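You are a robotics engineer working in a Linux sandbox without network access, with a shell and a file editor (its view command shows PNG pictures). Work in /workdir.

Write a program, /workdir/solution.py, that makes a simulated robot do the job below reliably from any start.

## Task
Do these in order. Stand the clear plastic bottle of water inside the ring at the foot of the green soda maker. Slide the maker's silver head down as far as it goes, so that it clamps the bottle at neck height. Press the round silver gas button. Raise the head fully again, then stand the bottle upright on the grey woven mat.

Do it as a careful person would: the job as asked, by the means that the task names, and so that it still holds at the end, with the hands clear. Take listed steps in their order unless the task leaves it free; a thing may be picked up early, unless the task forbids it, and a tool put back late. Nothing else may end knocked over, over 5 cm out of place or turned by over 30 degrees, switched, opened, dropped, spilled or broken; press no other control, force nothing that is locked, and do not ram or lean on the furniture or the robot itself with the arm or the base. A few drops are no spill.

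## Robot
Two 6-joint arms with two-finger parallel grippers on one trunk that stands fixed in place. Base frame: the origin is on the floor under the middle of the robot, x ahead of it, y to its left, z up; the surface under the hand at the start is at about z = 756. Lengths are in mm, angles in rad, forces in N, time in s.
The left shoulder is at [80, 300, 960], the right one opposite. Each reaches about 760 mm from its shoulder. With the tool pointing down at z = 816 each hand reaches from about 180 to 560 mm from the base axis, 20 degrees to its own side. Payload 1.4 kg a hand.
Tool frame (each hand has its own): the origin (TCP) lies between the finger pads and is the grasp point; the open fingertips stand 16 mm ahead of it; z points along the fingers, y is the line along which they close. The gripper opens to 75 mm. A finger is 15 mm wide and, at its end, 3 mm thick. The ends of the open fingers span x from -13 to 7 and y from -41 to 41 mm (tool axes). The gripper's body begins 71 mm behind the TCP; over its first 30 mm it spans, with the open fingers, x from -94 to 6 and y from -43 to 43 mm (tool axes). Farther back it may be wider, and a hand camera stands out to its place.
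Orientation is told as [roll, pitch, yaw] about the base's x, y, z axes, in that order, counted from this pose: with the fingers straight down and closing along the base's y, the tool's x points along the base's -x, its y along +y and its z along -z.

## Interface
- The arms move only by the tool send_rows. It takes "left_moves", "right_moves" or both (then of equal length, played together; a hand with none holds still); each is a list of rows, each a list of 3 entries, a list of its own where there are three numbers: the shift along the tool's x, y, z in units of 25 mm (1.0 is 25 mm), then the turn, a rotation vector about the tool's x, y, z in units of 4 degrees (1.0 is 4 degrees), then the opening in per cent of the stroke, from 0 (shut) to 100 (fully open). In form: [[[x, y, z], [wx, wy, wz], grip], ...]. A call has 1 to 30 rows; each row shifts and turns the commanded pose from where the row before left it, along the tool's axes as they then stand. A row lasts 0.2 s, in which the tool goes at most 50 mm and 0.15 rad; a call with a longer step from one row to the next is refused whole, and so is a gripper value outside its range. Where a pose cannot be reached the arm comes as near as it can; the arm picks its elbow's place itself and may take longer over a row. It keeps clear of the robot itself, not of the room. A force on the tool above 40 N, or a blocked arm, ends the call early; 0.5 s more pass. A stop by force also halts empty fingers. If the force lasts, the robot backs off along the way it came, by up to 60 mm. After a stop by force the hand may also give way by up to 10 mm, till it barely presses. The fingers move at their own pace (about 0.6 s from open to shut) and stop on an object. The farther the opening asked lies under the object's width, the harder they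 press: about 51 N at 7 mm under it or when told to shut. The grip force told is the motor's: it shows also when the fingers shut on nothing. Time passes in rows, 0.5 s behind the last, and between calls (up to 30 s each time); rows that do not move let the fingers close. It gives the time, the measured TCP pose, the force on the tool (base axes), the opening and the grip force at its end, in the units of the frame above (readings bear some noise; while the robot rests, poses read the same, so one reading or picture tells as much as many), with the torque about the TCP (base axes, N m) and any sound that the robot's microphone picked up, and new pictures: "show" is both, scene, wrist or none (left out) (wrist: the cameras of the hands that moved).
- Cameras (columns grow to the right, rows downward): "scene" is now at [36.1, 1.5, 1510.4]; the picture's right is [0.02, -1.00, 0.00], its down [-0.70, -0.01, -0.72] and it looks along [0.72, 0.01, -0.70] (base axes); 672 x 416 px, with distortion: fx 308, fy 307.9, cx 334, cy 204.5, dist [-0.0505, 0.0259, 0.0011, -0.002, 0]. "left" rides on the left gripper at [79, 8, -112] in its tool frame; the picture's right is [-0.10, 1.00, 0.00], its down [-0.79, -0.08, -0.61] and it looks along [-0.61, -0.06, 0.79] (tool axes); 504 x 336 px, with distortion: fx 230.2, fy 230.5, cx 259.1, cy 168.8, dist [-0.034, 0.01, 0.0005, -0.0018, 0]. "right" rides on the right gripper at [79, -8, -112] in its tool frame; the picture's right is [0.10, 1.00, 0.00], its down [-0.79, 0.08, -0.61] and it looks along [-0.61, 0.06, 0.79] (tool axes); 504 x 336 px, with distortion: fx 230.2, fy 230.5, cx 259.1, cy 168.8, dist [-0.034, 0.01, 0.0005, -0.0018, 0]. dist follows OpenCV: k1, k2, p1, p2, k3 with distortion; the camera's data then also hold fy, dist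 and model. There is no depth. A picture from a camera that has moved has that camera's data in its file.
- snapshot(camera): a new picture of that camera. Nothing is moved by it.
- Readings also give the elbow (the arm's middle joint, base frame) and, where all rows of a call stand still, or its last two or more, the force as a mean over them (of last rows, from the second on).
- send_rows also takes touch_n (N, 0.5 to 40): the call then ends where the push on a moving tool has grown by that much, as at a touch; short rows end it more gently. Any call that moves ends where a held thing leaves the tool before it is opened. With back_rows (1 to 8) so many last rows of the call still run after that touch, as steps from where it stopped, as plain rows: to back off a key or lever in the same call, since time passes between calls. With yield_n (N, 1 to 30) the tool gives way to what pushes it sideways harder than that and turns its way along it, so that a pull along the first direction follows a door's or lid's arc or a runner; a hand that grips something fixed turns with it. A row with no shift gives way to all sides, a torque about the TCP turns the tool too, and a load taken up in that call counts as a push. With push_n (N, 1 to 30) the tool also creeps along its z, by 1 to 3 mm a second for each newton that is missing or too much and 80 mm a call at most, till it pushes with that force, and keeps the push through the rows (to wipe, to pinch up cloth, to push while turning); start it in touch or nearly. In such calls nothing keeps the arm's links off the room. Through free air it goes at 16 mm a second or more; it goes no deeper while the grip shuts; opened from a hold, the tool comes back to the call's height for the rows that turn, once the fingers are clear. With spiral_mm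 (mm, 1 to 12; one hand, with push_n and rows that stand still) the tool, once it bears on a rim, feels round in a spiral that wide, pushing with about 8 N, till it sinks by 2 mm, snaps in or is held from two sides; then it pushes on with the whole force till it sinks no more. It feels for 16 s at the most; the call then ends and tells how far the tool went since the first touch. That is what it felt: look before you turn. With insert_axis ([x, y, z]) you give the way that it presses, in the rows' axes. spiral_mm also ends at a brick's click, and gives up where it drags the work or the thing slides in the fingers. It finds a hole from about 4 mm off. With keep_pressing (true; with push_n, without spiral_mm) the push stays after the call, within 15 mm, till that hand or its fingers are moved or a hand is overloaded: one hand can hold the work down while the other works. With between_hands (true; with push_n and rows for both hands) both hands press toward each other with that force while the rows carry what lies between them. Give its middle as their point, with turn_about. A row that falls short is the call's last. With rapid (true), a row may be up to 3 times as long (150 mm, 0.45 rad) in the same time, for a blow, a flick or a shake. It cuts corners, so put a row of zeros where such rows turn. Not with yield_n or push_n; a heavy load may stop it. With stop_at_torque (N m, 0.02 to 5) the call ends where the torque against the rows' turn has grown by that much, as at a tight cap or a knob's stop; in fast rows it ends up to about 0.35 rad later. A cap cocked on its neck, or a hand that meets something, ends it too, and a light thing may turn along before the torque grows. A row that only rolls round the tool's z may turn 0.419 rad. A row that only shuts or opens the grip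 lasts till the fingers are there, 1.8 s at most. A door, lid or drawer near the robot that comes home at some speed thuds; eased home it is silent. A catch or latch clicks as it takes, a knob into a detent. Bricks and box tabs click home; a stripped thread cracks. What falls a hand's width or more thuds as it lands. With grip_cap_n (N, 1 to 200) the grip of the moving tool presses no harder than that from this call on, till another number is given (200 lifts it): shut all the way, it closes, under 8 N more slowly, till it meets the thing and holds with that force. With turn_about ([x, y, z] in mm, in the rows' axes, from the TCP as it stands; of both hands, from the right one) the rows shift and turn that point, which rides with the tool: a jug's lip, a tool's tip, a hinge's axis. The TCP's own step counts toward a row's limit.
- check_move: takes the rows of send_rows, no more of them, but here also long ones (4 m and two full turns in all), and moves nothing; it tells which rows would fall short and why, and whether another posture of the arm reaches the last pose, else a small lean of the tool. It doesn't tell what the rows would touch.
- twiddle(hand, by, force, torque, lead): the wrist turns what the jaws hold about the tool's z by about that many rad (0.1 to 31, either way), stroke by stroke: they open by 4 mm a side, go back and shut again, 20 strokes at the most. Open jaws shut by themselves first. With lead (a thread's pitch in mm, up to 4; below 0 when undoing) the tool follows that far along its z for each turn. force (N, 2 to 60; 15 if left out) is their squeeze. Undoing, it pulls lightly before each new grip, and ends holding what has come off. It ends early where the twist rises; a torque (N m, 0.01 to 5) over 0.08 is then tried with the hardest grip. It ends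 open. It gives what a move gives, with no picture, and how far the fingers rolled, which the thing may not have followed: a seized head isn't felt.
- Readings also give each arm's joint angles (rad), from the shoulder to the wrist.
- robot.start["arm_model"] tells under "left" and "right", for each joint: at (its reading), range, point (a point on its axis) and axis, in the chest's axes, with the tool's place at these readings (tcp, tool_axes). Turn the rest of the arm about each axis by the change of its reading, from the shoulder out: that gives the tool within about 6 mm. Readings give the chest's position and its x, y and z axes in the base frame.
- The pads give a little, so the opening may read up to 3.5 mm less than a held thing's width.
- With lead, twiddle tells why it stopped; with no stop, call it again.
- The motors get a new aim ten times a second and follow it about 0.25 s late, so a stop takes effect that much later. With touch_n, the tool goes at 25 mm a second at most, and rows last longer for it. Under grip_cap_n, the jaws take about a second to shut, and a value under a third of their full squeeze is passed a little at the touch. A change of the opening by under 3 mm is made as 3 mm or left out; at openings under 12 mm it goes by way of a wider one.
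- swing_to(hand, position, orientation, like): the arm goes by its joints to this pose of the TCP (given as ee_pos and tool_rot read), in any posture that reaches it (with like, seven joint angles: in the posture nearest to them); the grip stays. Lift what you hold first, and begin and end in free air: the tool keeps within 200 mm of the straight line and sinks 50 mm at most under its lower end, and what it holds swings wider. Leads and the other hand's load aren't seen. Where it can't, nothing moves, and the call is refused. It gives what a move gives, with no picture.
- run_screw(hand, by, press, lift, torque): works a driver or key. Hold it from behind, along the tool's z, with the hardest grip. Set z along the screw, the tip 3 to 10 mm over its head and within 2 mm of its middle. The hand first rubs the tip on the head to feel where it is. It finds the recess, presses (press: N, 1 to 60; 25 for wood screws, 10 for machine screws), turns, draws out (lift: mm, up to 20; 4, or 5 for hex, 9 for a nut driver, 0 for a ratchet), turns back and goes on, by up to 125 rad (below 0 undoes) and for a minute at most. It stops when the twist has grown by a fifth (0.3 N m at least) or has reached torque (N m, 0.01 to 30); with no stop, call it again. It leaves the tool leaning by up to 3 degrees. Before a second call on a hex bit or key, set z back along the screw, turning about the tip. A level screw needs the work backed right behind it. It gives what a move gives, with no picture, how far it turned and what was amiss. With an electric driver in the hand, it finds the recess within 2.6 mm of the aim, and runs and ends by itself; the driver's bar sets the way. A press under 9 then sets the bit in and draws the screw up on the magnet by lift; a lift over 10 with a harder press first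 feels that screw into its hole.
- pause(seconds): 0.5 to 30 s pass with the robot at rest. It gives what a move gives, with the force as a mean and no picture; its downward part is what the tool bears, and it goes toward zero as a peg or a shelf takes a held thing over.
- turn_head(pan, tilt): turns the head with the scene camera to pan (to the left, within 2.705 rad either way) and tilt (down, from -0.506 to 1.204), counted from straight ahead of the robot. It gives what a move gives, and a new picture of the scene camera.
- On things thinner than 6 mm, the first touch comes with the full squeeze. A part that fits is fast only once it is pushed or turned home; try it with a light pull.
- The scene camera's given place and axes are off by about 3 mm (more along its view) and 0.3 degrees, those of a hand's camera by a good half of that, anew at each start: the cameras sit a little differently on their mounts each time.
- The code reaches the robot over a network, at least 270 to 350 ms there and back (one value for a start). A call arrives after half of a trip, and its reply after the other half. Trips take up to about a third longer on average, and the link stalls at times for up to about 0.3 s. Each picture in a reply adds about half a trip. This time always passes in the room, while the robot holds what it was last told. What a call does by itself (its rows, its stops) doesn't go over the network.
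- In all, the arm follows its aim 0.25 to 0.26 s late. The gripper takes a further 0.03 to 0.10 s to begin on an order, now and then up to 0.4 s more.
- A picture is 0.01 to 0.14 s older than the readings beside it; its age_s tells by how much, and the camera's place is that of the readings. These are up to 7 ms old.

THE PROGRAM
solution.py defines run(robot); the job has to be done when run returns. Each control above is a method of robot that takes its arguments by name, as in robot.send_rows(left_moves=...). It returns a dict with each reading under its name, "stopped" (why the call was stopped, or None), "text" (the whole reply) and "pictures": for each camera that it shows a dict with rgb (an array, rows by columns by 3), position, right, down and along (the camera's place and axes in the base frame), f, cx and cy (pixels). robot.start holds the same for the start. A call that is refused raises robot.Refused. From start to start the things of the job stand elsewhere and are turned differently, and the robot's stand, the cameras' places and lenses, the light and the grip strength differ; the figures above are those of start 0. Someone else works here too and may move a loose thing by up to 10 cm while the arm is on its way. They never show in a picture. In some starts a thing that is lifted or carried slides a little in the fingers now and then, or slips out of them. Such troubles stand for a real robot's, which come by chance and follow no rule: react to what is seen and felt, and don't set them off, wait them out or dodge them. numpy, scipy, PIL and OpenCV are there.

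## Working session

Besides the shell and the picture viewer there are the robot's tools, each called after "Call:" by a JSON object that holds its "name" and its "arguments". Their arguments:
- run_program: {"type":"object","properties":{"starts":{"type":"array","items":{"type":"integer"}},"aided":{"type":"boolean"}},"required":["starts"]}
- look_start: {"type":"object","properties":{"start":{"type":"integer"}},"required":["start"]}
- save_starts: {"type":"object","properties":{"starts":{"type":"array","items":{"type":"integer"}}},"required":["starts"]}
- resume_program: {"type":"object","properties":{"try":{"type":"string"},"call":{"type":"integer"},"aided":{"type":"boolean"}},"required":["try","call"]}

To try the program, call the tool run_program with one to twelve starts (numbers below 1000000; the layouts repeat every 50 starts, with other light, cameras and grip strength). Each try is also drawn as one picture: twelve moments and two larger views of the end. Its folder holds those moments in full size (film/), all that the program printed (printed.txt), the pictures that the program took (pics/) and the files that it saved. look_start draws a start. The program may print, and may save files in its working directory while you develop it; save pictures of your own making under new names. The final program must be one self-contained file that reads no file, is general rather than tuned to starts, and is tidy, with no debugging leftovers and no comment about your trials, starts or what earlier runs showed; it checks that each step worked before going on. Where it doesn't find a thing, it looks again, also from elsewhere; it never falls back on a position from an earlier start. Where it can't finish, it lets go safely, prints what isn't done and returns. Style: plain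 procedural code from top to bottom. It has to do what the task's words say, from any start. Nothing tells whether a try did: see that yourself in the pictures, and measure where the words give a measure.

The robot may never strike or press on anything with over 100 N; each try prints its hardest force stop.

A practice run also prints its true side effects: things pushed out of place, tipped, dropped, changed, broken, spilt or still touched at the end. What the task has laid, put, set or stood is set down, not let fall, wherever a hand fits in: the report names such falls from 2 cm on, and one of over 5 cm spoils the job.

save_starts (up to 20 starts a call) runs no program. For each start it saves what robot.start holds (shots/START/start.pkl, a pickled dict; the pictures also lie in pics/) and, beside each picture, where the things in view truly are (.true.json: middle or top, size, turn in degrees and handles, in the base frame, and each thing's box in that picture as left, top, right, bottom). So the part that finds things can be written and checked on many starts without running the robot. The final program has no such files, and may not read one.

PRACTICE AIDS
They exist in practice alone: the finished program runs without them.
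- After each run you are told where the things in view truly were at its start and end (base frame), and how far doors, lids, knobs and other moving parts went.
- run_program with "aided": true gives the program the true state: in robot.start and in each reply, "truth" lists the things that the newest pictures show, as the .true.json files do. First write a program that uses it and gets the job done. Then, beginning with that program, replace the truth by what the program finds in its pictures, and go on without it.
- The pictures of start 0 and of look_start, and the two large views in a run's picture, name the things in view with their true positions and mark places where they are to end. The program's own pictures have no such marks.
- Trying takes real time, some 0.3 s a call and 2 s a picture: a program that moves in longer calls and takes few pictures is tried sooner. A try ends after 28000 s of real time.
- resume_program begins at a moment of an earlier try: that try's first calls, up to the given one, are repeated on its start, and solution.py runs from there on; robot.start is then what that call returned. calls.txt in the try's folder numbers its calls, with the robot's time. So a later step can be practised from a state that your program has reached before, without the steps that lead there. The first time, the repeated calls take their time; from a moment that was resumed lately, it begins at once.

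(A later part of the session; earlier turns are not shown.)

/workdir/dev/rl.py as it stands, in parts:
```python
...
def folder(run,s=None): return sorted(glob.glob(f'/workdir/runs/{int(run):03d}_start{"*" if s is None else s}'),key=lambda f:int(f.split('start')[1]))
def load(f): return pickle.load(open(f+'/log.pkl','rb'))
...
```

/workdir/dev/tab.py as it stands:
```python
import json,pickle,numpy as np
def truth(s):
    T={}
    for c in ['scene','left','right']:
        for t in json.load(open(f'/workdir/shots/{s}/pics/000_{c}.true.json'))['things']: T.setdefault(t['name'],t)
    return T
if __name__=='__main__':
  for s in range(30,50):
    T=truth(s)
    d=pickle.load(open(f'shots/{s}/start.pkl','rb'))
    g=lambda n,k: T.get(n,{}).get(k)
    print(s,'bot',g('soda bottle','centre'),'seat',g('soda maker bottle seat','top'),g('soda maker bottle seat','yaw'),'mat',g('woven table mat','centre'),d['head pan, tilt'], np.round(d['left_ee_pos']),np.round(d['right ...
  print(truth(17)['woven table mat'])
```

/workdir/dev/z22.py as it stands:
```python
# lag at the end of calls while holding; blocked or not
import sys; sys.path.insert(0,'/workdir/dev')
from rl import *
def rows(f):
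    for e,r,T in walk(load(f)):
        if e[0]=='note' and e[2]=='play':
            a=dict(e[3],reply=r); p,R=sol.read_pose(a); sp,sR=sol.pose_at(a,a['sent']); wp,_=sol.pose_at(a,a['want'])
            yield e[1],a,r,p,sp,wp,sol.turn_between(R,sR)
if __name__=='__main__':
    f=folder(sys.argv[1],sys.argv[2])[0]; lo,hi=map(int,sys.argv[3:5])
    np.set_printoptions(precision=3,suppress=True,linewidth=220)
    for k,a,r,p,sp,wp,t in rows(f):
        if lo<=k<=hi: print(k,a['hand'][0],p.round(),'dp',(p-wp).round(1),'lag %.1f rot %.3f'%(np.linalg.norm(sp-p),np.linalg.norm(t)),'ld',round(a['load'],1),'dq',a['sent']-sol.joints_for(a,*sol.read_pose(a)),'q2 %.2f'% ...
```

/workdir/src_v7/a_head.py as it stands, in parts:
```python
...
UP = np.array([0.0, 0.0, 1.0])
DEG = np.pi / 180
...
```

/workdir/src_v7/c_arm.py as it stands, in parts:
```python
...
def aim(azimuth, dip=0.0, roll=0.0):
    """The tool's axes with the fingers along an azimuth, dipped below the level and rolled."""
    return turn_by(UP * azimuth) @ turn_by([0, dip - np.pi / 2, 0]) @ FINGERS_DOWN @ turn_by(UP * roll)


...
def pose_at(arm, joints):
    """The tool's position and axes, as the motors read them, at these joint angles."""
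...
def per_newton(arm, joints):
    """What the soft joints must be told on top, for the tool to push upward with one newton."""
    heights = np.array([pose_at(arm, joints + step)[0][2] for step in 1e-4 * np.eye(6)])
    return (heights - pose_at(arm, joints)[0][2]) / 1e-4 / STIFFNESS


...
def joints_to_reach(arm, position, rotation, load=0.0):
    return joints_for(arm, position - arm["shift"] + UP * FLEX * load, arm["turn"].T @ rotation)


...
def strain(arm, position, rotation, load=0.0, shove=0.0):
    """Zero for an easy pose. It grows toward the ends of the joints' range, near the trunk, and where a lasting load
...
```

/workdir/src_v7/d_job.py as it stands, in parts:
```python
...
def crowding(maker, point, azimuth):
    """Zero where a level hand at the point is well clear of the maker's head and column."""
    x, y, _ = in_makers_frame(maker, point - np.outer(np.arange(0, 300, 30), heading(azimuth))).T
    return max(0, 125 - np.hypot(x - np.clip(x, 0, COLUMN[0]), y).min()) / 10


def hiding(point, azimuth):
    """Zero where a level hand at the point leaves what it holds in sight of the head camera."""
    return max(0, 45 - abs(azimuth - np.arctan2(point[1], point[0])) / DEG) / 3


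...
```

```bash
cd /workdir; cat > /tmp/a.py <<'E'
import pickle,numpy as np
np.set_printoptions(precision=3,suppress=True,linewidth=220)
out=pickle.load(open('/tmp/z35.pkl','rb'))
def P(o): print(o[0],o[1],o[2],'STOP' if o[3] else '    ','lag %.1f rot %.3f true %.1f'%o[4:7],o[8],o[9],o[10].round(2))
ok=[o for o in out if not o[3] and o[5]<1]
for name,key in (('lag',4),('true',6)):
    print('largest',name); [P(o) for o in sorted(ok,key=lambda o:-o[key])[:32]]
E
python /tmp/a.py
```

```text
largest lag
ns/023_start61 168 l      lag 74.6 rot 0.211 true 89.5 [ 10.   1. -14.] [ 1.  3. -1.] [-0.46  0.88  1.35 -0.92 -0.95 -0.16]
uns/029_start9 151 l      lag 74.4 rot 0.208 true 66.9 [-14.   8.  10.] [-0. -6. -2.] [-0.39  0.87  1.41 -0.86 -0.94 -0.22]
s/030_start134 146 l      lag 73.9 rot 0.216 true 71.7 [-19.  11.   6.] [-1. -2. -4.] [-0.4   0.85  1.43 -0.86 -0.91 -0.14]
s/030_start134 145 l      lag 73.6 rot 0.214 true 71.5 [-19.  11.   6.] [-1. -2. -4.] [-0.4   0.85  1.43 -0.86 -0.91 -0.14]
ns/029_start51 156 l      lag 73.6 rot 0.216 true 74.3 [-5. -4. -0.] [-0. -1.  1.] [-0.51  0.73  1.65 -0.99 -0.89 -0.14]
uns/029_start9 150 l      lag 73.2 rot 0.203 true 65.9 [-14.   8.  10.] [-0. -6. -2.] [-0.39  0.87  1.41 -0.86 -0.94 -0.22]
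ns/023_start61 169 l      lag 73.0 rot 0.212 true 87.7 [ 10.   1. -14.] [ 1.  3. -1.] [-0.46  0.88  1.35 -0.92 -0.95 -0.16]
s/030_start134 183 l      lag 72.7 rot 0.215 true 69.9 [-20.  10.   7.] [-1. -2. -4.] [-0.4   0.84  1.47 -0.88 -0.91 -0.15]
s/030_start109 126 l      lag 72.0 rot 0.207 true 65.2 [-18.   4.  11.] [-0. -7. -3.] [-0.39  0.86  1.44 -0.87 -0.94 -0.23]
ns/029_start51 155 l      lag 71.1 rot 0.208 true 71.8 [-5. -4. -0.] [-0. -1.  1.] [-0.51  0.73  1.65 -0.99 -0.89 -0.14]
ns/023_start61 167 l      lag 70.9 rot 0.201 true 85.8 [ 10.   1. -14.] [ 1.  3. -1.] [-0.46  0.88  1.35 -0.92 -0.95 -0.16]
s/030_start109 125 l      lag 70.8 rot 0.205 true 63.9 [-18.   4.  11.] [-0. -7. -3.] [-0.39  0.86  1.44 -0.87 -0.94 -0.23]
s/027_start217 144 r      lag 70.2 rot 0.185 true 95.7 [ 15.  -7. -23.] [-3.  4.  0.] [ 0.84  1.25  0.61 -0.57  1.05  0.16]
s/030_start134 182 l      lag 69.8 rot 0.204 true 67.2 [-20.  10.   7.] [-1. -2. -4.] [-0.4   0.84  1.47 -0.88 -0.91 -0.15]
s/026_start104 138 l      lag 69.8 rot 0.218 true 80.9 [ 13.  -1. -10.] [2. 3. 0.] [-0.53  0.72  1.69 -1.07 -0.84 -0.14]
s/030_start115 165 l      lag 69.7 rot 0.194 true 65.7 [-18.  16.   8.] [-0. -6. -3.] [-0.42  0.83  1.47 -0.86 -0.85 -0.2 ]
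s/027_start165 129 l      lag 69.4 rot 0.197 true 68.0 [-16.  17.   5.] [-0. -7. -4.] [-0.4   0.85  1.43 -0.84 -0.9  -0.21]
s/030_start134 144 l      lag 69.2 rot 0.195 true 67.0 [-19.  11.   6.] [-1. -2. -4.] [-0.4   0.85  1.43 -0.86 -0.91 -0.14]
ns/029_start36 142 l      lag 69.0 rot 0.203 true 81.8 [  9.   2. -12.] [ 2. -1. -2.] [-0.54  0.71  1.69 -1.03 -0.8  -0.18]
s/027_start217 130 r      lag 68.8 rot 0.188 true 94.0 [ 15.  -7. -23.] [-3.  4.  0.] [ 0.68  0.84  1.45 -0.93  1.04  0.11]
s/027_start123 172 l      lag 68.6 rot 0.203 true 103.0 [ 19.  10. -32.] [ 4.  1. -4.] [-0.43  0.74  1.6  -1.05 -0.86 -0.21]
s/027_start119 134 l      lag 68.5 rot 0.202 true 82.5 [ -4.  15. -13.] [ 1.  1. -4.] [-0.56  0.7   1.67 -0.97 -0.76 -0.11]
s/030_start131 125 l      lag 68.4 rot 0.198 true 73.9 [ 0.  3. -6.] [-0. -1. -1.] [-0.52  0.74  1.6  -0.93 -0.84 -0.13]
s/030_start131 126 l      lag 68.4 rot 0.200 true 73.9 [ 0.  3. -6.] [-0. -1. -1.] [-0.52  0.74  1.6  -0.93 -0.84 -0.13]
s/027_start217 131 r      lag 68.2 rot 0.189 true 93.7 [ 15.  -7. -23.] [-3.  4.  0.] [ 0.68  0.84  1.45 -0.93  1.04  0.11]
uns/029_start9 149 l      lag 68.1 rot 0.192 true 60.8 [-14.   8.  10.] [-0. -6. -2.] [-0.39  0.87  1.41 -0.86 -0.94 -0.22]
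s/028_start145 141 l      lag 68.0 rot 0.205 true 71.2 [ 5. -2. -3.] [ 1. -2.  1.] [-0.52  0.75  1.62 -1.01 -0.87 -0.19]
s/027_start217 78 r      lag 68.0 rot 0.197 true 97.2 [ 16. -12. -27.] [-3.  4.  0.] [ 0.68  0.74  1.63 -1.02  0.95  0.1 ]
ns/029_start54 150 l      lag 67.9 rot 0.201 true 85.9 [ 10.   8. -17.] [ 1.  1. -2.] [-0.55  0.67  1.71 -1.02 -0.8  -0.13]
s/026_start104 137 l      lag 67.8 rot 0.207 true 79.0 [ 13.  -1. -10.] [2. 3. 0.] [-0.53  0.72  1.69 -1.07 -0.84 -0.14]
s/030_start115 166 l      lag 67.7 rot 0.191 true 64.1 [-18.  16.   8.] [-0. -6. -3.] [-0.42  0.83  1.47 -0.86 -0.85 -0.2 ]
s/027_start165 130 l      lag 67.7 rot 0.197 true 66.5 [-16.  17.   5.] [-0. -7. -4.] [-0.4   0.85  1.43 -0.84 -0.9  -0.21]
largest true
s/027_start123 172 l      lag 68.6 rot 0.203 true 103.0 [ 19.  10. -32.] [ 4.  1. -4.] [-0.43  0.74  1.6  -1.05 -0.86 -0.21]
s/030_start129 29 r      lag 47.9 rot 0.176 true 99.9 [ 31.  -8. -48.] [-1.  8.  3.] [ 0.11 -0.16  2.72 -1.15  0.81  0.02]
s/027_start217 78 r      lag 68.0 rot 0.197 true 97.2 [ 16. -12. -27.] [-3.  4.  0.] [ 0.68  0.74  1.63 -1.02  0.95  0.1 ]
ns/030_start29 27 r      lag 46.1 rot 0.172 true 95.8 [ 42.   2. -41.] [-1.  9.  2.] [ 0.09 -0.16  2.71 -1.09  0.86 -0.03]
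s/027_start217 144 r      lag 70.2 rot 0.185 true 95.7 [ 15.  -7. -23.] [-3.  4.  0.] [ 0.84  1.25  0.61 -0.57  1.05  0.16]
s/027_start217 79 r      lag 65.0 rot 0.198 true 94.3 [ 16. -12. -27.] [-3.  4.  0.] [ 0.68  0.74  1.63 -1.02  0.95  0.1 ]
s/027_start217 130 r      lag 68.8 rot 0.188 true 94.0 [ 15.  -7. -23.] [-3.  4.  0.] [ 0.68  0.84  1.45 -0.93  1.04  0.11]
s/027_start217 131 r      lag 68.2 rot 0.189 true 93.7 [ 15.  -7. -23.] [-3.  4.  0.] [ 0.68  0.84  1.45 -0.93  1.04  0.11]
s/030_start129 116 r      lag 44.1 rot 0.165 true 93.6 [ 30.  -6. -46.] [-1.  8.  2.] [ 0.05 -0.2   2.72 -1.04  0.87 -0.03]
s/027_start217 88 r      lag 64.2 rot 0.178 true 92.9 [ 16. -12. -27.] [-3.  4.  0.] [ 0.67  0.82  1.4  -0.92  1.14  0.17]
s/027_start217 89 r      lag 63.0 rot 0.176 true 91.8 [ 16. -12. -27.] [-3.  4.  0.] [ 0.67  0.82  1.4  -0.92  1.14  0.17]
s/027_start217 84 r      lag 62.7 rot 0.174 true 91.3 [ 16. -12. -27.] [-3.  4.  0.] [ 0.67  0.82  1.4  -0.92  1.14  0.17]
s/027_start217 87 r      lag 62.3 rot 0.172 true 90.9 [ 16. -12. -27.] [-3.  4.  0.] [ 0.67  0.82  1.4  -0.92  1.14  0.17]
s/030_start135 126 l      lag 62.8 rot 0.201 true 89.6 [ 26.  -0. -22.] [ 3.  1. -0.] [-0.44  0.6   1.86 -1.16 -0.92 -0.2 ]
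ns/023_start61 168 l      lag 74.6 rot 0.211 true 89.5 [ 10.   1. -14.] [ 1.  3. -1.] [-0.46  0.88  1.35 -0.92 -0.95 -0.16]
s/030_start129 121 r      lag 38.9 rot 0.148 true 89.4 [ 30.  -6. -46.] [-1.  8.  2.] [-0.21 -0.02  2.48 -1.03  1.12  0.03]
s/030_start129 124 r      lag 38.7 rot 0.148 true 89.3 [ 30.  -6. -46.] [-1.  8.  2.] [-0.21 -0.02  2.48 -1.03  1.12  0.03]
s/030_start129 125 r      lag 38.7 rot 0.146 true 89.2 [ 30.  -6. -46.] [-1.  8.  2.] [-0.21 -0.02  2.48 -1.03  1.12  0.03]
s/030_start129 34 r      lag 35.9 rot 0.145 true 88.9 [ 31.  -8. -48.] [-1.  8.  3.] [-0.22  0.03  2.49 -1.2   1.14  0.14]
s/030_start129 37 r      lag 35.8 rot 0.145 true 88.8 [ 31.  -8. -48.] [-1.  8.  3.] [-0.22  0.03  2.49 -1.2   1.14  0.14]
s/030_start135 127 l      lag 61.8 rot 0.203 true 88.8 [ 26.  -0. -22.] [ 3.  1. -0.] [-0.44  0.6   1.86 -1.16 -0.92 -0.2 ]
s/027_start123 210 l      lag 62.0 rot 0.193 true 87.9 [ 13.   8. -25.] [ 1.  2. -2.] [-0.26  0.42  2.11 -1.07 -0.81 -0.06]
ns/023_start61 169 l      lag 73.0 rot 0.212 true 87.7 [ 10.   1. -14.] [ 1.  3. -1.] [-0.46  0.88  1.35 -0.92 -0.95 -0.16]
ns/023_start56 156 l      lag 67.1 rot 0.202 true 87.7 [  9.  13. -20.] [ 1.  2. -5.] [-0.46  0.59  1.82 -1.02 -0.89 -0.11]
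s/027_start217 91 r      lag 57.8 rot 0.166 true 87.2 [ 16. -12. -27.] [-3.  4.  0.] [ 0.86  1.17  0.76 -0.62  0.94  0.14]
ns/029_start54 150 l      lag 67.9 rot 0.201 true 85.9 [ 10.   8. -17.] [ 1.  1. -2.] [-0.55  0.67  1.71 -1.02 -0.8  -0.13]
ns/023_start61 167 l      lag 70.9 rot 0.201 true 85.8 [ 10.   1. -14.] [ 1.  3. -1.] [-0.46  0.88  1.35 -0.92 -0.95 -0.16]
s/027_start123 211 l      lag 59.3 rot 0.192 true 85.6 [ 13.   8. -25.] [ 1.  2. -2.] [-0.26  0.42  2.11 -1.07 -0.81 -0.06]
s/030_start129 38 r      lag 32.1 rot 0.137 true 85.3 [ 31.  -8. -48.] [-1.  8.  3.] [-0.22  0.03  2.49 -1.2   1.14  0.14]
s/026_start111 139 r      lag 63.4 rot 0.216 true 85.2 [ 23.  -3. -18.] [ 0.  5. -1.] [ 0.1   0.38  2.19 -1.22  0.8   0.09]
s/028_start127 130 l      lag 67.4 rot 0.196 true 85.0 [ 19.  11. -15.] [ 2.  4. -1.] [-0.41  0.79  1.56 -1.04 -0.94 -0.15]
s/027_start217 136 r      lag 59.7 rot 0.170 true 84.6 [ 15.  -7. -23.] [-3.  4.  0.] [ 0.64  0.92  1.24 -0.88  1.25  0.2 ]
```

```bash
cd /workdir/dev; cat > z36.py <<'E'
import sys; sys.path.insert(0,'/workdir/dev')
from rl import *
f=folder(30,129)[0]; L=load(f)
N=[e for e in L if e[0]=='note']
maker=[e[4]['maker'] for e in N if e[2]=='maker'][0]; foot=[e[4]['foot'] for e in N if e[2]=='bottle'][0]
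a=[e[3] for e in N if e[2]=='taken'][0]
print(maker,foot,a['shift'])
for name,pt in (('pick',foot+UP*225),('ring',maker['seat']+UP*225)):
  for side,arm in ((1,a),(-1,dict(a,side=-1,hand='left',shoulder=a['shoulder']*[1,-1,1],shift=np.zeros(3),turn=np.eye(3)))):
    for sl in range(0,100,10):
      o=[]
      for dip in (-6,4):
        R=sol.aim(maker['yaw']+side*sl*DEG,dip*DEG)
        j=sol.joints_to_reach(arm,pt,R,6.2); t=j+6.2*sol.per_newton(arm,j)
        o.append('%s lag %.0f true %.0f strain %.1f'%(j.round(2),np.linalg.norm(sol.pose_at(arm,t)[0]-sol.pose_at(arm,j)[0]),np.linalg.norm(sol.pose_at(arm,t)[0]-pt),sol.strain(arm,pt,R,6.2)))
      print(name,side,sl,*o,'hide %.1f crowd %.1f'%(sol.hiding(pt,maker['yaw']+side*sl*DEG),sol.crowding(maker,pt,maker['yaw']+side*sl*DEG)))
E
sed -i 's/^np.set_print.*/&/' z36.py; python -c "
import numpy as np
exec(open('z36.py').read().replace('f=folder','np.set_printoptions(precision=2);f=folder',1))"; cat mock.py
```

```text
{'seat': array([ 561.  , -119.88,  776.5 ]), 'yaw': np.float64(0.0029321743250991), 'drop': 0} [ 432.76 -145.65  756.5 ] [ 30.95  -8.24 -47.51]
pick 1 0 [ 0.78  0.06  2.76 -1.59 -0.8  -0.22] lag 38 true 94 strain 53.4 [ 0.77 -0.17  2.68 -1.03 -0.81 -0.04] lag 42 true 96 strain 0.0 hide 8.7 crowd 0.0
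pick 1 10 [ 0.68 -0.04  2.83 -1.5  -0.53 -0.14] lag 46 true 102 strain 37.0 [ 0.68 -0.26  2.74 -0.99 -0.54 -0.03] lag 50 true 105 strain 0.0 hide 5.4 crowd 0.0
pick 1 20 [ 0.56 -0.11  2.87 -1.44 -0.24 -0.08] lag 53 true 109 strain 26.0 [ 0.56 -0.32  2.77 -0.95 -0.25 -0.03] lag 57 true 111 strain 1.0 hide 2.1 crowd 0.0
pick 1 30 [ 0.41 -0.13  2.88 -1.41  0.07 -0.03] lag 55 true 110 strain 20.5 [ 0.42 -0.34  2.78 -0.93  0.06 -0.04] lag 59 true 113 strain 1.4 hide 0.0 crowd 0.0
pick 1 40 [ 0.28 -0.11  2.85 -1.42  0.38  0.03] lag 51 true 106 strain 19.6 [ 0.29 -0.32  2.76 -0.92  0.36 -0.04] lag 56 true 109 strain 0.7 hide 0.0 crowd 0.0
pick 1 50 [ 0.16 -0.04  2.8  -1.45  0.67  0.08] lag 44 true 99 strain 24.1 [ 0.18 -0.26  2.71 -0.92  0.65 -0.05] lag 48 true 102 strain 0.0 hide 0.0 crowd 0.0
pick 1 60 [ 0.07  0.05  2.72 -1.52  0.92  0.16] lag 35 true 90 strain 34.1 [ 0.09 -0.18  2.63 -0.92  0.91 -0.07] lag 39 true 93 strain 0.0 hide 0.0 crowd 0.0
pick 1 70 [ 0.02  0.16  2.61 -1.64  1.14  0.28] lag 28 true 82 strain 56.1 [ 0.04 -0.09  2.53 -0.88  1.14 -0.11] lag 31 true 85 strain 0.0 hide 0.0 crowd 0.0
pick 1 80 [-0.01  0.33  2.46 -1.92  1.33  0.56] lag 25 true 79 strain 114.9 [ 0.01 -0.01  2.41 -0.75  1.34 -0.2 ] lag 25 true 79 strain 3.0 hide 0.0 crowd 0.0
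pick 1 90 [-0.02  0.62  2.09 -2.7   1.44  1.43] lag 27 true 83 strain 281.5 [-0.01  0.07  2.11  0.14  1.51 -0.89] lag 25 true 82 strain 50.6 hide 0.0 crowd 0.0
pick -1 0 [-1.14  0.82  1.61 -1.12  1.14  0.23] lag 45 true 47 strain 0.0 [-1.13  0.71  1.55 -0.52  1.13 -0.15] lag 46 true 48 strain 0.0 hide 8.7 crowd 0.0
pick -1 10 [-1.11  0.73  1.77 -1.1   0.93  0.14] lag 51 true 54 strain 0.0 [-1.1   0.63  1.7  -0.64  0.93 -0.09] lag 53 true 55 strain 0.1 hide 12.1 crowd 0.0
pick -1 20 [-1.07  0.66  1.89 -1.11  0.72  0.09] lag 59 true 61 strain 1.3 [-1.06  0.57  1.82 -0.72  0.71 -0.06] lag 60 true 62 strain 1.6 hide 14.6 crowd 0.0
pick -1 30 [-1.01  0.61  1.97 -1.13  0.49  0.06] lag 65 true 68 strain 3.8 [-1.01  0.52  1.9  -0.77  0.48 -0.04] lag 66 true 69 strain 5.1 hide 11.3 crowd 0.0
pick -1 40 [-0.95  0.58  2.03 -1.14  0.25  0.03] lag 70 true 73 strain 9.5 [-0.94  0.49  1.95 -0.8   0.25 -0.02] lag 71 true 73 strain 10.6 hide 7.9 crowd 0.0
pick -1 50 [-0.88  0.56  2.05 -1.14  0.01  0.  ] lag 72 true 74 strain 11.7 [-0.88  0.48  1.97 -0.81  0.01 -0.  ] lag 73 true 75 strain 12.7 hide 4.6 crowd 0.0
pick -1 60 [-0.8   0.58  2.03 -1.14 -0.24 -0.03] lag 70 true 73 strain 9.7 [-0.81  0.49  1.95 -0.8  -0.24  0.02] lag 71 true 74 strain 10.8 hide 1.3 crowd 0.0
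pick -1 70 [-0.74  0.61  1.98 -1.13 -0.48 -0.05] lag 66 true 68 strain 4.1 [-0.75  0.52  1.9  -0.77 -0.47  0.04] lag 67 true 69 strain 5.4 hide 0.0 crowd 0.0
pick -1 80 [-0.68  0.66  1.89 -1.11 -0.71 -0.09] lag 59 true 61 strain 1.4 [-0.69  0.57  1.82 -0.72 -0.7   0.06] lag 60 true 63 strain 1.6 hide 0.0 crowd 0.0
pick -1 90 [-0.64  0.73  1.77 -1.1  -0.92 -0.14] lag 52 true 54 strain 0.0 [-0.65  0.63  1.7  -0.65 -0.92  0.09] lag 53 true 55 strain 0.2 hide 0.0 crowd 0.0
ring 1 0 [ 0.58  0.33  2.26 -1.3  -0.61 -0.14] lag 55 true 111 strain 2.2 [ 0.57  0.21  2.19 -0.9  -0.61 -0.02] lag 58 true 112 strain 1.1 hide 10.9 crowd 12.5
ring 1 10 [ 0.5   0.28  2.32 -1.28 -0.36 -0.09] lag 61 true 117 strain 3.2 [ 0.5   0.16  2.25 -0.91 -0.37 -0.02] lag 64 true 118 strain 2.3 hide 7.6 crowd 12.5
ring 1 20 [ 0.42  0.25  2.35 -1.27 -0.11 -0.04] lag 65 true 121 strain 4.7 [ 0.42  0.14  2.27 -0.9  -0.11 -0.03] lag 67 true 122 strain 6.3 hide 4.3 crowd 12.5
ring 1 30 [ 0.33  0.25  2.35 -1.26  0.15 -0.01] lag 65 true 120 strain 4.2 [ 0.34  0.14  2.27 -0.89  0.15 -0.03] lag 67 true 121 strain 6.2 hide 0.9 crowd 12.5
ring 1 40 [ 0.25  0.27  2.31 -1.25  0.41  0.03] lag 61 true 116 strain 2.2 [ 0.26  0.16  2.23 -0.87  0.4  -0.04] lag 64 true 118 strain 2.3 hide 0.0 crowd 12.5
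ring 1 50 [ 0.17  0.32  2.24 -1.25  0.65  0.08] lag 55 true 110 strain 0.5 [ 0.19  0.2   2.17 -0.84  0.64 -0.06] lag 57 true 111 strain 1.0 hide 0.0 crowd 12.5
ring 1 60 [ 0.12  0.38  2.15 -1.27  0.88  0.14] lag 47 true 102 strain 0.0 [ 0.13  0.26  2.08 -0.8   0.87 -0.08] lag 50 true 104 strain 0.0 hide 0.0 crowd 12.5
ring 1 70 [ 0.08  0.47  2.02 -1.31  1.09  0.23] lag 41 true 95 strain 0.6 [ 0.09  0.33  1.96 -0.72  1.09 -0.11] lag 42 true 97 strain 0.0 hide 0.0 crowd 12.5
ring 1 80 [ 0.05  0.59  1.86 -1.44  1.28  0.42] lag 36 true 90 strain 6.7 [ 0.06  0.4   1.81 -0.58  1.28 -0.19] lag 36 true 91 strain 1.2 hide 0.0 crowd 12.5
ring 1 90 [ 0.04  0.83  1.54 -1.92  1.42  0.98] lag 37 true 92 strain 107.9 [ 0.05  0.49  1.58 -0.11  1.46 -0.51] lag 32 true 89 strain 32.6 hide 0.0 crowd 12.5
ring -1 0 [-0.9   0.93  1.3  -0.82  0.9   0.13] lag 61 true 64 strain 1.9 [-0.89  0.87  1.2  -0.38  0.89 -0.09] lag 62 true 64 strain 1.9 hide 10.9 crowd 12.5
ring -1 10 [-0.86  0.84  1.45 -0.86  0.69  0.09] lag 68 true 71 strain 7.7 [-0.86  0.78  1.35 -0.48  0.68 -0.06] lag 69 true 71 strain 8.2 hide 14.3 crowd 12.5
ring -1 20 [-0.82  0.78  1.56 -0.88  0.47  0.05] lag 75 true 77 strain 15.4 [-0.81  0.73  1.46 -0.54  0.46 -0.03] lag 75 true 78 strain 15.7 hide 12.4 crowd 12.5
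ring -1 30 [-0.76  0.74  1.62 -0.9   0.24  0.03] lag 79 true 82 strain 20.8 [-0.76  0.69  1.52 -0.57  0.23 -0.02] lag 79 true 82 strain 20.8 hide 9.1 crowd 12.5
ring -1 40 [-0.7   0.73  1.64 -0.91  0.    0.  ] lag 81 true 84 strain 22.8 [-0.7   0.68  1.55 -0.58  0.   -0.  ] lag 81 true 83 strain 22.7 hide 5.7 crowd 12.5
ring -1 50 [-0.64  0.74  1.62 -0.9  -0.23 -0.02] lag 79 true 82 strain 20.9 [-0.64  0.69  1.52 -0.57 -0.23  0.02] lag 79 true 82 strain 20.9 hide 2.4 crowd 12.5
ring -1 60 [-0.58  0.78  1.56 -0.88 -0.46 -0.05] lag 75 true 77 strain 15.5 [-0.59  0.72  1.46 -0.54 -0.46  0.03] lag 75 true 78 strain 15.8 hide 0.0 crowd 12.5
ring -1 70 [-0.53  0.84  1.45 -0.86 -0.68 -0.09] lag 69 true 71 strain 7.9 [-0.54  0.78  1.36 -0.48 -0.68  0.06] lag 69 true 71 strain 8.4 hide 0.0 crowd 12.5
ring -1 80 [-0.49  0.92  1.3  -0.82 -0.89 -0.13] lag 61 true 64 strain 1.9 [-0.5   0.87  1.2  -0.38 -0.89  0.09] lag 62 true 64 strain 2.0 hide 0.0 crowd 12.5
ring -1 90 [-0.46  1.04  1.09 -0.79 -1.09 -0.21] lag 55 true 57 strain 0.5 [-0.47  0.98  0.97 -0.23 -1.09  0.13] lag 55 true 57 strain 0.6 hide 0.0 crowd 12.5
import sol,pickle,sys,io,contextlib,numpy as np,cv2
from sol import *
from tab import truth
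np.set_printoptions(precision=0,suppress=True,linewidth=220)
def handpts(width):
    P=[]
    for y in (-width/2-3,width/2+3):
        for z in np.linspace(16,-71,10):
            top=-13-(16-z)*.93
            P+=[[x,y,z] for x in np.linspace(top,7,4)]
    P+=[[x,y,z] for x in (-94,-45,6) for y in (-43,0,43) for z in (-71,-101,-150)]
    P+=[[x,y,z] for x in (55,100) for y in (-30,0,30) for z in (-90,-135)]
    return np.array(P,float)
def dist_block(b,p):
    m,l,w,r,lo,hi=b; c=np.abs(p[:,:2]-[m,0])-[l-r,w-r]; d=np.linalg.norm(np.maximum(c,0),axis=1)+np.minimum(c.max(1),0)-r
    dz=np.maximum(lo-p[:,2],p[:,2]-hi); return np.hypot(np.maximum(d,0),np.maximum(dz,0))+np.minimum(np.maximum(d,dz),0)
class R:
    class Refused(Exception): pass
    def __init__(s,n,move=(0,0)):
        T=truth(n); s.start=pickle.load(open(f'../shots/{n}/start.pkl','rb')); se=T['soda maker bottle seat']
        s.m=dict(seat=np.r_[se['top'][:2],SEAT],yaw=(se['yaw']+90)*DEG,drop=0); s.foot=np.r_[np.array(T['soda bottle']['centre'][:2])+move,TABLE]
        C=np.ascontiguousarray(np.array(T['woven table mat']['corners'],np.float32)[:,:2]); G=level_grid(TABLE+3,4); s.C=C
        mask=cv2.fillConvexPoly(np.zeros(G.shape[:2],np.uint8),np.round((C-[100,-700])/4).astype(np.int32),1); dep=4*cv2.distanceTransform(np.pad(mask,1),cv2.DIST_L2,5)[1:-1,1:-1]
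        s.mat=G[dep>55],dep[dep>55]; s.arms={}; s.t=0; s.calls=0; s.pics=0; s.step=''; s.S={}; s.extra=0
    def low(s,k,v): s.S[s.step,k]=min(s.S.get((s.step,k),1e9),v)
    def reply(s,h,text='',q=None):
        a=s.arms[h]; q=a['want'] if q is None else q
        p,Rm=pose_at(a,np.clip(q,LOWEST,HIGHEST)); p=p+UP*s.extra; s.extra=0
        import warnings; warnings.simplefilter('ignore')
        return {h+'_ee_pos':p,h+'_tool_rot':Rotation.from_matrix(Rm@FINGERS_DOWN).as_euler('xyz'),h+'_width':75 if a['grip'] else 43 if a['hold'] else 0,'stopped':None,'text':text}
    def check(s,a,q):
        p,Rm=pose_at(a,q); P=handpts(75 if a['grip'] else 43 if a['hold'] else 0)@Rm.T+p; L=(P-s.m['seat'])@turn_by(UP*s.m['yaw']); d=s.m['drop']
        s.low('col',dist_block(COLUMN,L).min()); s.low('head',dist_block(HEAD[:4]+(HEAD[4]-d,HEAD[5]-d),L).min())
        if a['hold'] is None:
            z=P[:,2]-s.foot[2]; r=np.interp(z,[0,150,199,225],[40,40,22,22]); dd=np.linalg.norm(P[:,:2]-s.foot[:2],axis=1)-r
            s.low('bot',np.hypot(np.maximum(dd,0),np.maximum(z-225,0)).min())
        s.low('q',np.minimum(q-LOWEST,HIGHEST-q).min()*100)
    def send_rows(s,show,**k):
        (name,rows),*more=k.items(); h=name[:-6]; a=s.arms[h]; s.calls+=1; s.t+=.2*len(rows)+.9; text=''
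        fr=sys._getframe(1); caller=fr.f_back.f_code.co_name; path=fr.f_locals['path']
        if caller=='push':
            text='heard: click'
            if s.step=='lower_head': s.m['drop']=58; s.extra=-58
            if s.step=='raise_head': s.m['drop']=0; s.extra=58
        elif caller in('park','travel'):
            for u,v in zip(path,path[1:]):
                for q in np.linspace(u,v,12): s.check(a,q)
            a['want']=path[-1]
        elif caller=='follow':
            l=fr.f_back.f_locals
            if not(fr.f_back.f_back.f_back.f_code.co_name=='push'):
              for (p,Rm),ld in zip(l['poses'],l['loads']):
                s.check(a,joints_to_reach(a,p,Rm)); 
            for q in path: s.low('told',np.minimum(q-LOWEST,HIGHEST-q).min()*100)
            s.low('-miss',-np.linalg.norm(wanted_pose(a)[0]-l['poses'][-1][0])); s.low('-dip',-l['dip']/DEG)
            s.low('-lag',-np.linalg.norm(pose_at(a,a['sent'])[0]-pose_at(a,a['want'])[0]))
        r=s.reply(h,text)
        if more: r.update(s.reply(more[0][0][:-6],text))
        if caller=='push':
            for aa,pp in fr.f_locals['parts']:
                for q in aa['want']+np.outer([33*fr.f_back.f_locals['direction'] if aa is a else -19],per_newton(aa,aa['want'])): s.low('ptold',np.minimum(q-LOWEST,HIGHEST-q).min()*100)
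        if a['hold']: s.foot=held_bottle(dict(a,reply=r))[0]
        return r
    def swing_to(s,hand,position,orientation):
        s.calls+=1; s.t+=1.5; return s.reply(hand,q=sys._getframe(1).f_locals['joints'])
    def snapshot(s,camera): s.calls+=1; s.pics+=1; s.t+=1.5; return {'pictures':{camera:s.start['pictures'][camera]}}
    def turn_head(s,pan,tilt): return s.snapshot('scene')
def go(n,move=(0,0)):
    r=R(n,move); keep=dict(vars(sol)); plans=[]
    def na(robot,h,side): a=keep['new_arm'](robot,h,side); r.arms[h]=a; return a
    def fb(p,f,foot,reach,lean=0,axis=UP,up=0): return np.r_[r.foot[:2],foot[2]],axis,.5
    def wrap(name):
        def f(*a): r.step=name; return keep[name](*a)
        setattr(sol,name,f)
    for name in('survey','bottle_into_ring','lower_head','press_button','raise_head','bottle_onto_mat'): wrap(name)
    def ba(arms,plan):
        o=keep['best_arm'](arms,plan); c=plan(o[0]); plans.append(o[0]['hand'][0].upper()+'%.1f'%c[0]+''.join('/%.0f'%(v/DEG) for v in c[1:3])); return o
    def sm(*a): o=keep['steady_maker'](*a); plans.append('H%d/%.0f/%.0f'%(o,azimuth_of(wanted_pose(a[1])[1])/DEG,-np.arcsin(wanted_pose(a[1])[1][2,2])/DEG)); return o
    vars(sol).update(steady_maker=sm,new_arm=na,best_arm=ba,find_maker=lambda p,d:dict(r.m),find_bottle=lambda p,near=None:r.foot.copy(),head_drop=lambda p,m:r.m['drop'],edge_field=lambda *a:None,
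      fit_maker=lambda *a:(dict(r.m),.5),fit_bottle=fb,fit_hand=lambda arm,*a:(dict(arm),.5),fit_outline=lambda *a:(np.zeros(3),np.eye(3),.5),find_mat=lambda p:r.mat,woven=lambda p:None,values_at=lambda *a:np.ones(3))
    o=io.StringIO()
    try:
        with contextlib.redirect_stdout(o): sol.run(r)
    finally: vars(sol).update(keep)
    lim={'col':17,'head':6,'bot':8,'q':5,'told':1,'ptold':0,'-miss':-4,'-dip':-1,'-lag':-70}
    bad=[f'{st[:5]}:{k}={v:.0f}' for (st,k),v in r.S.items() if v<lim[k] and (st,k) not in(('lower_head','head'),('raise_head','head'),('press_button','col'))]
    print(n,r.m['seat'][:2],f'{r.calls}c {r.pics}p {r.t:.0f}s',*plans,'in%.0f'%cv2.pointPolygonTest(r.C,tuple(map(float,r.foot[:2])),True),*bad,o.getvalue().replace('Done: the water is fizzed and the bottle stands on the mat.\n','')[:200])
if __name__=='__main__':
    for n in (map(int,sys.argv[1:]) if len(sys.argv)>1 else range(50)): go(n)
```

```bash
cd /workdir; python dev/z22.py 028 317 133 142; python dev/z22.py 029 11 176 186;  python dev/z22.py 027 123 170 180; python dev/rl.py 030 130 trouble,ring,seated,step,taken,hold | cut -c1-330
```

```text
133 l [ 379.  306. 1015.] dp [-1.3  0.8 -1.8] lag 49.6 rot 0.192 ld 6.2 dq [-0.005 -0.022 -0.026 -0.145  0.002  0.004] q2 2.93 
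136 l [ 358.  349. 1004.] dp [ -3.8  -0.2 -12.3] lag 64.2 rot 0.234 ld 6.2 dq [ 0.01  -0.016 -0.035 -0.181 -0.017 -0.003] q2 2.98 stopped in row 6 (left hand): the arm was blocked;
137 l [ 365.  348. 1022.] dp [ 2.9 -0.5  5.8] lag 57.4 rot 0.200 ld 6.8 dq [-0.001 -0.026 -0.037 -0.137  0.005 -0.001] q2 2.96 
138 l [ 361.  349. 1025.] dp [-0.6  0.2  7.9] lag 44.7 rot 0.167 ld 6.8 dq [-0.005 -0.019 -0.018 -0.129  0.008 -0.002] q2 2.99 
139 l [ 362.  348. 1014.] dp [ 0.2 -1.  -3. ] lag 45.1 rot 0.165 ld 6.8 dq [-0.004 -0.016 -0.024 -0.124  0.012 -0.005] q2 2.99 
140 l [ 340.  438. 1017.] dp [0.8 1.3 2.9] lag 50.9 rot 0.170 ld 6.2 dq [-0.004 -0.023 -0.048 -0.092  0.001  0.018] q2 2.87 
141 l [341. 437. 998.] dp [1.4 0.1 4.1] lag 43.1 rot 0.164 ld 6.2 dq [-0.002 -0.02  -0.022 -0.116  0.006  0.016] q2 2.96 
176 l [ 550. -118. 1003.] dp [0.4 0.1 0.5] lag 4.8 rot 0.007 ld 0.0 dq [-0.003  0.01  -0.004  0.001  0.006  0.011] q2 1.41 
177 l [ 551. -119. 1002.] dp [ 0.9 -0.  -0. ] lag 4.3 rot 0.006 ld 0.0 dq [-0.003  0.009 -0.003 -0.003  0.004  0.009] q2 1.41 
179 l [ 551. -110. 1003.] dp [  2.7  -0.4 -17.4] lag 80.9 rot 0.226 ld 6.2 dq [ 0.005 -0.071 -0.028 -0.143 -0.002 -0.022] q2 1.42 stopped in row 7 (left hand): the arm was blocked;
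180 l [ 549. -109. 1024.] dp [0.7 0.5 3.3] lag 73.3 rot 0.215 ld 6.8 dq [ 0.001 -0.062 -0.04  -0.103  0.015  0.012] q2 1.40 
183 l [ 543.  -63. 1020.] dp [ 0.1  0.3 -0.9] lag 57.7 rot 0.185 ld 6.2 dq [ 0.002 -0.058 -0.021 -0.092  0.016  0.017] q2 1.58 
184 l [ 530.   20. 1018.] dp [ 2.3 -0.  -0.8] lag 45.9 rot 0.157 ld 6.2 dq [ 0.001 -0.07  -0.007 -0.047  0.017  0.035] q2 1.82 
185 l [ 529.   20. 1007.] dp [0.9 0.5 8.2] lag 27.5 rot 0.127 ld 6.2 dq [ 0.001 -0.026 -0.009 -0.069  0.017  0.025] q2 1.83 
170 l [ 542.  -82. 1019.] dp [-5.5 -1.4 -0.4] lag 6.9 rot 0.033 ld 0.0 dq [-0.001  0.011 -0.018  0.02   0.027 -0.007] q2 1.56 
172 l [ 548.  -71. 1028.] dp [ 2.2 -0.3 -8.4] lag 68.6 rot 0.203 ld 6.2 dq [ 0.004 -0.064 -0.021 -0.123  0.009 -0.008] q2 1.58 
173 l [ 546.  -71. 1020.] dp [  0.4  -0.5 -16.9] lag 82.7 rot 0.248 ld 6.2 dq [ 0.005 -0.075 -0.032 -0.145  0.003 -0.005] q2 1.58 stopped in row 2 (left hand): the arm was blocked;
174 l [ 536.  -67. 1040.] dp [ 0.2 -0.6  3.7] lag 56.2 rot 0.165 ld 6.2 dq [-0.001 -0.052 -0.023 -0.09   0.016 -0.001] q2 1.65 
175 l [ 536.  -65. 1039.] dp [-0.2  1.1  2.5] lag 52.1 rot 0.144 ld 6.2 dq [-0.    -0.051 -0.026 -0.066  0.015 -0.001] q2 1.65 
176 l [ 532.  -23. 1038.] dp [0.5 2.1 1.3] lag 49.6 rot 0.151 ld 6.2 dq [ 0.    -0.05  -0.023 -0.077  0.016 -0.   ] q2 1.76 
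177 l [ 515.   59. 1041.] dp [-0.1  1.1  5.2] lag 36.8 rot 0.120 ld 6.2 dq [ 0.001 -0.051 -0.021 -0.028  0.018  0.021] q2 1.96 
178 l [ 515.   59. 1024.] dp [0.  1.  8.1] lag 25.1 rot 0.101 ld 6.2 dq [ 0.    -0.028 -0.014 -0.037  0.021  0.021] q2 1.98 
179 l [ 522.   56. 1011.] dp [0.6 1.  9.2] lag 31.3 rot 0.119 ld 6.2 dq [-0.006 -0.031 -0.026 -0.034  0.032  0.028] q2 1.94 
180 l [522.  54. 995.] dp [ 1.  -0.4 -3.9] lag 2.4 rot 0.010 ld 0.0 dq [-0.004 -0.009  0.004  0.009  0.01   0.012] q2 1.97 
0 0s step name=find the soda maker and the bottle
8 16s step name=stand the bottle in the ring
26 46s taken R [ 511. -216.  969.]
29 49s hold R [ 511. -218.  985.] slid=[-3.   1.5 -3.7] turned=[-0.4 -2.1  0. ] score=0.26
34 56s hold R [ 494. -197. 1006.] slid=[-1.4 -0.1 -2.1] turned=[0.8 0.1 0. ] score=0.30
36 59s ring R [ 494. -197. 1006.] maker=[554.2 -65.3]/0.4/0 score=0.46 seen=[ 493.5 -187.1  791.5] axis=ax[-0.2 -1.3] held=([ 494.8 -192.5  791.5] ax[ 0.1 -0.2]) bscore=0.57
41 67s ring R [ 549.  -86. 1007.] maker=[553.8 -65.5]/0.4/0 score=0.42 seen=[551.8 -70.1 793.4] axis=ax[-2.3 -2.6] held=([554.  -65.4 793.4] ax[-1.4 -3.1]) bscore=0.56
44 70s ring R [ 550.  -81. 1005.] maker=[553.9 -65.2]/0.3/0 score=0.42 seen=[553.6 -64.6 791.3] axis=ax[-1.7 -3.4] held=([553.3 -65.2 791.3] ax[-1.3 -3.1]) bscore=0.53
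47 75s ring R [550. -82. 992.] maker=[553.7 -65.4]/0.4/0 score=0.43 seen=[548.1 -63.8 776.5] axis=ax[-1.  -2.5] held=([555.3 -65.1 780.6] ax[-2.  -3.2]) bscore=0.49
50 80s ring R [ 554.  -83. 1007.] maker=[553.7 -65.4]/0.4/0 score=0.42 seen=[555.9 -63.9 792.9] axis=ax[-2.1 -3.2] held=([557.1 -65.9 792.9] ax[-1.4 -3.2]) bscore=0.54
52 82s ring R [ 555.  -86. 1007.] maker=[553.7 -65.5]/0.3/0 score=0.42 seen=[556.6 -67.2 792.8] axis=ax[-2.2 -3. ] held=([556.9 -67.3 792.8] ax[-1.3 -3.2]) bscore=0.55
55 86s ring R [553. -86. 993.] maker=[553.7 -65.2]/0.3/0 score=0.42 seen=[548.2 -67.  776.5] axis=ax[-0.9 -2.3] held=([553.9 -67.3 781.3] ax[-1.2 -3.2]) bscore=0.54
58 91s ring R [ 557.  -84. 1008.] maker=[553.7 -65.5]/0.4/0 score=0.42 seen=[558.2 -65.3 794.1] axis=ax[-1.7 -3.7] held=([558.4 -64.5 794.1] ax[-1.2 -3.3]) bscore=0.57
61 96s ring R [555. -83. 992.] maker=[554.  -65.3]/0.3/0 score=0.42 seen=[548.  -67.2 776.5] axis=ax[ 0.2 -2. ] held=([555.9 -65.1 780.4] ax[-1.1 -3.2]) bscore=0.50
67 105s seated R [ 509. -183.  989.] foot=[546.8 -65.  776.5] axis=ax[ 2.9 -0.3] score=0.50 maker=[553.8 -65.1]/0.4/0
67 105s trouble text=the bottle doesn't stand within the ring
71 114s step name=stand the bottle in the ring
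89 142s taken R [558. -70. 988.]
93 146s hold R [ 552.  -77. 1007.] slid=[-1.6  0.  -0.8] turned=[-0.2 -1.2  0. ] score=0.33
95 148s ring R [ 547.  -76. 1006.] maker=[553.7 -65.3]/0.3/0 score=0.42 seen=[540.2 -58.2 791.7] axis=ax[-0.5 -2.9] held=([552.7 -65.3 791.7] ax[-1.2 -2.1]) bscore=0.53
100 154s ring R [ 557.  -81. 1007.] maker=[553.6 -65.9]/0.5/0 score=0.43 seen=[558.  -62.4 792.8] axis=ax[-2.  -2.5] held=([552.3 -64.  792.8] ax[-1.6 -2. ]) bscore=0.57
104 159s ring R [ 555.  -86. 1005.] maker=[553.8 -65.6]/0.4/0 score=0.42 seen=[554.5 -70.7 790.6] axis=ax[-1.8 -1.9] held=([553.9 -67.3 790.6] ax[-1.1 -2. ]) bscore=0.57
106 161s ring R [ 553.  -82. 1005.] maker=[553.6 -65.6]/0.4/0 score=0.42 seen=[552.7 -67.8 790.6] axis=ax[-1.  -2.3] held=([552.8 -66.9 790.6] ax[-1.1 -2. ]) bscore=0.55
109 165s ring R [553. -82. 991.] maker=[553.7 -65.6]/0.4/0 score=0.43 seen=[549.2 -67.3 776.5] axis=ax[-1. -1.] held=([554.9 -66.6 778.8] ax[-1.7 -2.2]) bscore=0.53
113 171s ring R [ 557.  -80. 1006.] maker=[553.7 -65.7]/0.4/0 score=0.43 seen=[556.4 -62.1 792.1] axis=ax[-2.1 -2.5] held=([557.2 -65.7 792.1] ax[-1.2 -2.1]) bscore=0.58
115 173s ring R [ 557.  -83. 1007.] maker=[553.6 -65.8]/0.5/0 score=0.42 seen=[555.3 -65.1 792.4] axis=ax[-1.  -2.4] held=([555.8 -64.4 792.4] ax[-1.1 -2.1]) bscore=0.55
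118 178s ring R [557. -82. 990.] maker=[553.7 -65.6]/0.4/0 score=0.43 seen=[549.5 -66.9 776.5] axis=ax[-0.2 -1.1] held=([554.7 -63.3 778.2] ax[-1.  -2.3]) bscore=0.53
124 187s seated R [ 501. -176.  989.] foot=[547.3 -61.2 776.5] axis=ax[ 3.  -0.6] score=0.49 maker=[553.9 -65.5]/0.5/0
124 187s trouble text=the bottle doesn't stand within the ring
128 197s step name=stand the bottle in the ring
146 225s taken R [560. -67. 989.]
150 229s hold R [ 555.  -76. 1006.] slid=[-1.1  0.6  1.5] turned=[-2.7 -0.5  0. ] score=0.31
154 234s ring R [ 548.  -77. 1008.] maker=[554.1 -65.9]/0.5/0 score=0.41 seen=[539.3 -58.7 794. ] axis=ax[ 0.1 -3.1] held=([553.6 -65.1 794. ] ax[-1.2 -2.3]) bscore=0.53
157 238s ring R [ 563.  -85. 1007.] maker=[554.1 -66. ]/0.6/0 score=0.42 seen=[557.4 -67.5 792.6] axis=ax[ 0.1 -2.5] held=([553.2 -66.2 792.6] ax[-0.8 -2.2]) bscore=0.55
161 242s ring R [ 559.  -83. 1005.] maker=[553.8 -65.9]/0.5/0 score=0.42 seen=[555.7 -68.7 790.9] axis=ax[-1.3 -1.8] held=([554.4 -66.3 790.9] ax[-1.  -2.2]) bscore=0.58
165 247s ring R [ 557.  -81. 1007.] maker=[553.7 -65.8]/0.5/0 score=0.42 seen=[554.6 -64.9 793.1] axis=ax[-1.3 -2.2] held=([554.4 -65.8 793.1] ax[-1.1 -2.3]) bscore=0.56
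168 252s ring R [557. -82. 991.] maker=[554.1 -65.8]/0.5/0 score=0.42 seen=[549.6 -66.5 776.5] axis=ax[-0.2 -1.6] held=([555.4 -67.1 778.9] ax[-1.4 -2.1]) bscore=0.47
171 256s ring R [ 560.  -80. 1007.] maker=[554.2 -66. ]/0.5/0 score=0.42 seen=[555.3 -64.2 792.9] axis=ax[-0.7 -2.6] held=([556.3 -65.2 792.9] ax[-1. -2.]) bscore=0.57
173 258s ring R [ 560.  -82. 1007.] maker=[554.1 -65.9]/0.5/0 score=0.42 seen=[555.7 -64.6 792.4] axis=ax[-0.9 -2.4] held=([556.  -66.2 792.4] ax[-1.  -1.9]) bscore=0.57
176 263s ring R [560. -84. 991.] maker=[554.5 -65.9]/0.5/0 score=0.42 seen=[549.6 -66.2 776.5] axis=ax[ 0.9 -2.4] held=([554.6 -66.4 778.9] ax[-0.8 -2.2]) bscore=0.51
179 267s ring R [ 565.  -83. 1005.] maker=[554. -66.]/0.5/0 score=0.42 seen=[559.3 -67.6 791.1] axis=ax[-0.4 -2.5] held=([560.  -64.8 791.1] ax[-0.9 -2.1]) bscore=0.57
181 269s ring R [ 565.  -82. 1005.] maker=[554. -66.]/0.6/0 score=0.42 seen=[559.7 -67.6 790.7] axis=ax[-0.3 -2.5] held=([559.2 -67.  790.7] ax[-0.9 -2.1]) bscore=0.57
185 274s ring R [ 565.  -82. 1005.] maker=[554. -66.]/0.6/0 score=0.42 seen=[559.6 -67.6 791. ] axis=ax[-0.3 -2.5] held=([559.8 -67.2 791. ] ax[-1.  -2.2]) bscore=0.57
188 277s ring R [ 564.  -80. 1005.] maker=[553.7 -64.8]/0.2/0 score=0.41 seen=[559.  -65.2 791. ] axis=ax[-0.9 -2.2] held=([558.5 -65.4 791. ] ax[-0.9 -2.1]) bscore=0.56
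191 282s ring R [561. -77. 991.] maker=[553.5 -64.5]/0.1/0 score=0.41 seen=[559.6 -61.4 776.5] axis=ax[-0.6 -2.3] held=([557.5 -62.4 779.1] ax[-1.1 -2.3]) bscore=0.46
197 291s seated R [ 517. -177.  989.] foot=[547.6 -61.2 776.5] axis=ax[ 2.7 -0.4] score=0.47 maker=[553.7 -63.8]/-0.2/0
197 291s trouble text=the bottle doesn't stand within the ring
201 301s step name=stand the bottle in the ring
219 330s taken R [558. -65. 990.]
223 334s hold R [ 552.  -72. 1005.] slid=[-1.6  0.8  0.1] turned=[-0.8 -0.9  0. ] score=0.33
226 337s ring R [ 549.  -74. 1005.] maker=[553.7 -64.2]/-0.1/0 score=0.41 seen=[541.4 -57.7 791.1] axis=ax[-0.6 -2.8] held=([552.8 -64.2 791.1] ax[-0.8 -2.1]) bscore=0.52
230 342s ring R [ 560.  -81. 1007.] maker=[553.6 -64.3]/-0.1/0 score=0.41 seen=[559.7 -66.7 792.6] axis=ax[-2.2 -1.8] held=([554.  -64.2 792.6] ax[-1.1 -2.2]) bscore=0.60
233 346s ring R [ 555.  -79. 1006.] maker=[553.8 -64.1]/-0.2/0 score=0.41 seen=[555.7 -66.8 792.1] axis=ax[-2.3 -1.6] held=([554.6 -64.7 792.1] ax[-1.3 -2.2]) bscore=0.58
235 348s ring R [ 553.  -76. 1007.] maker=[554.  -64.3]/-0.1/0 score=0.41 seen=[555.1 -64.6 792.7] axis=ax[-2.4 -1.6] held=([554.7 -63.8 792.7] ax[-1.4 -2.1]) bscore=0.53
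238 352s ring R [554. -76. 991.] maker=[553.8 -64.3]/-0.1/0 score=0.41 seen=[556.5 -64.5 776.5] axis=ax[-1.9 -1.5] held=([554.2 -63.3 779.3] ax[-1.  -2.5]) bscore=0.47
244 362s seated R [ 505. -175.  988.] foot=[560.4 -64.5 776.5] axis=ax[-0.6  0.1] score=0.48 maker=[553.7 -63.8]/-0.2/0
245 362s step name=slide the head down
257 394s step name=press the gas button
268 418s step name=raise the head
306 506s step name=stand the bottle on the mat
326 544s taken L [559. -62. 987.]
330 548s hold L [ 558.  -53. 1006.] slid=[ 1.2  2.6 -3. ] turned=[-0.2 -0.3  0. ] score=0.43
337 559s hold L [535.  76. 985.] slid=[ 0.8  2.3 -1.8] turned=[ 0.5 -0.5  0. ] score=0.39
340 563s hold L [559. 238. 980.] slid=[-1.2  2.5 -3.1] turned=[ 0.4 -0.5  0. ] score=0.39
```

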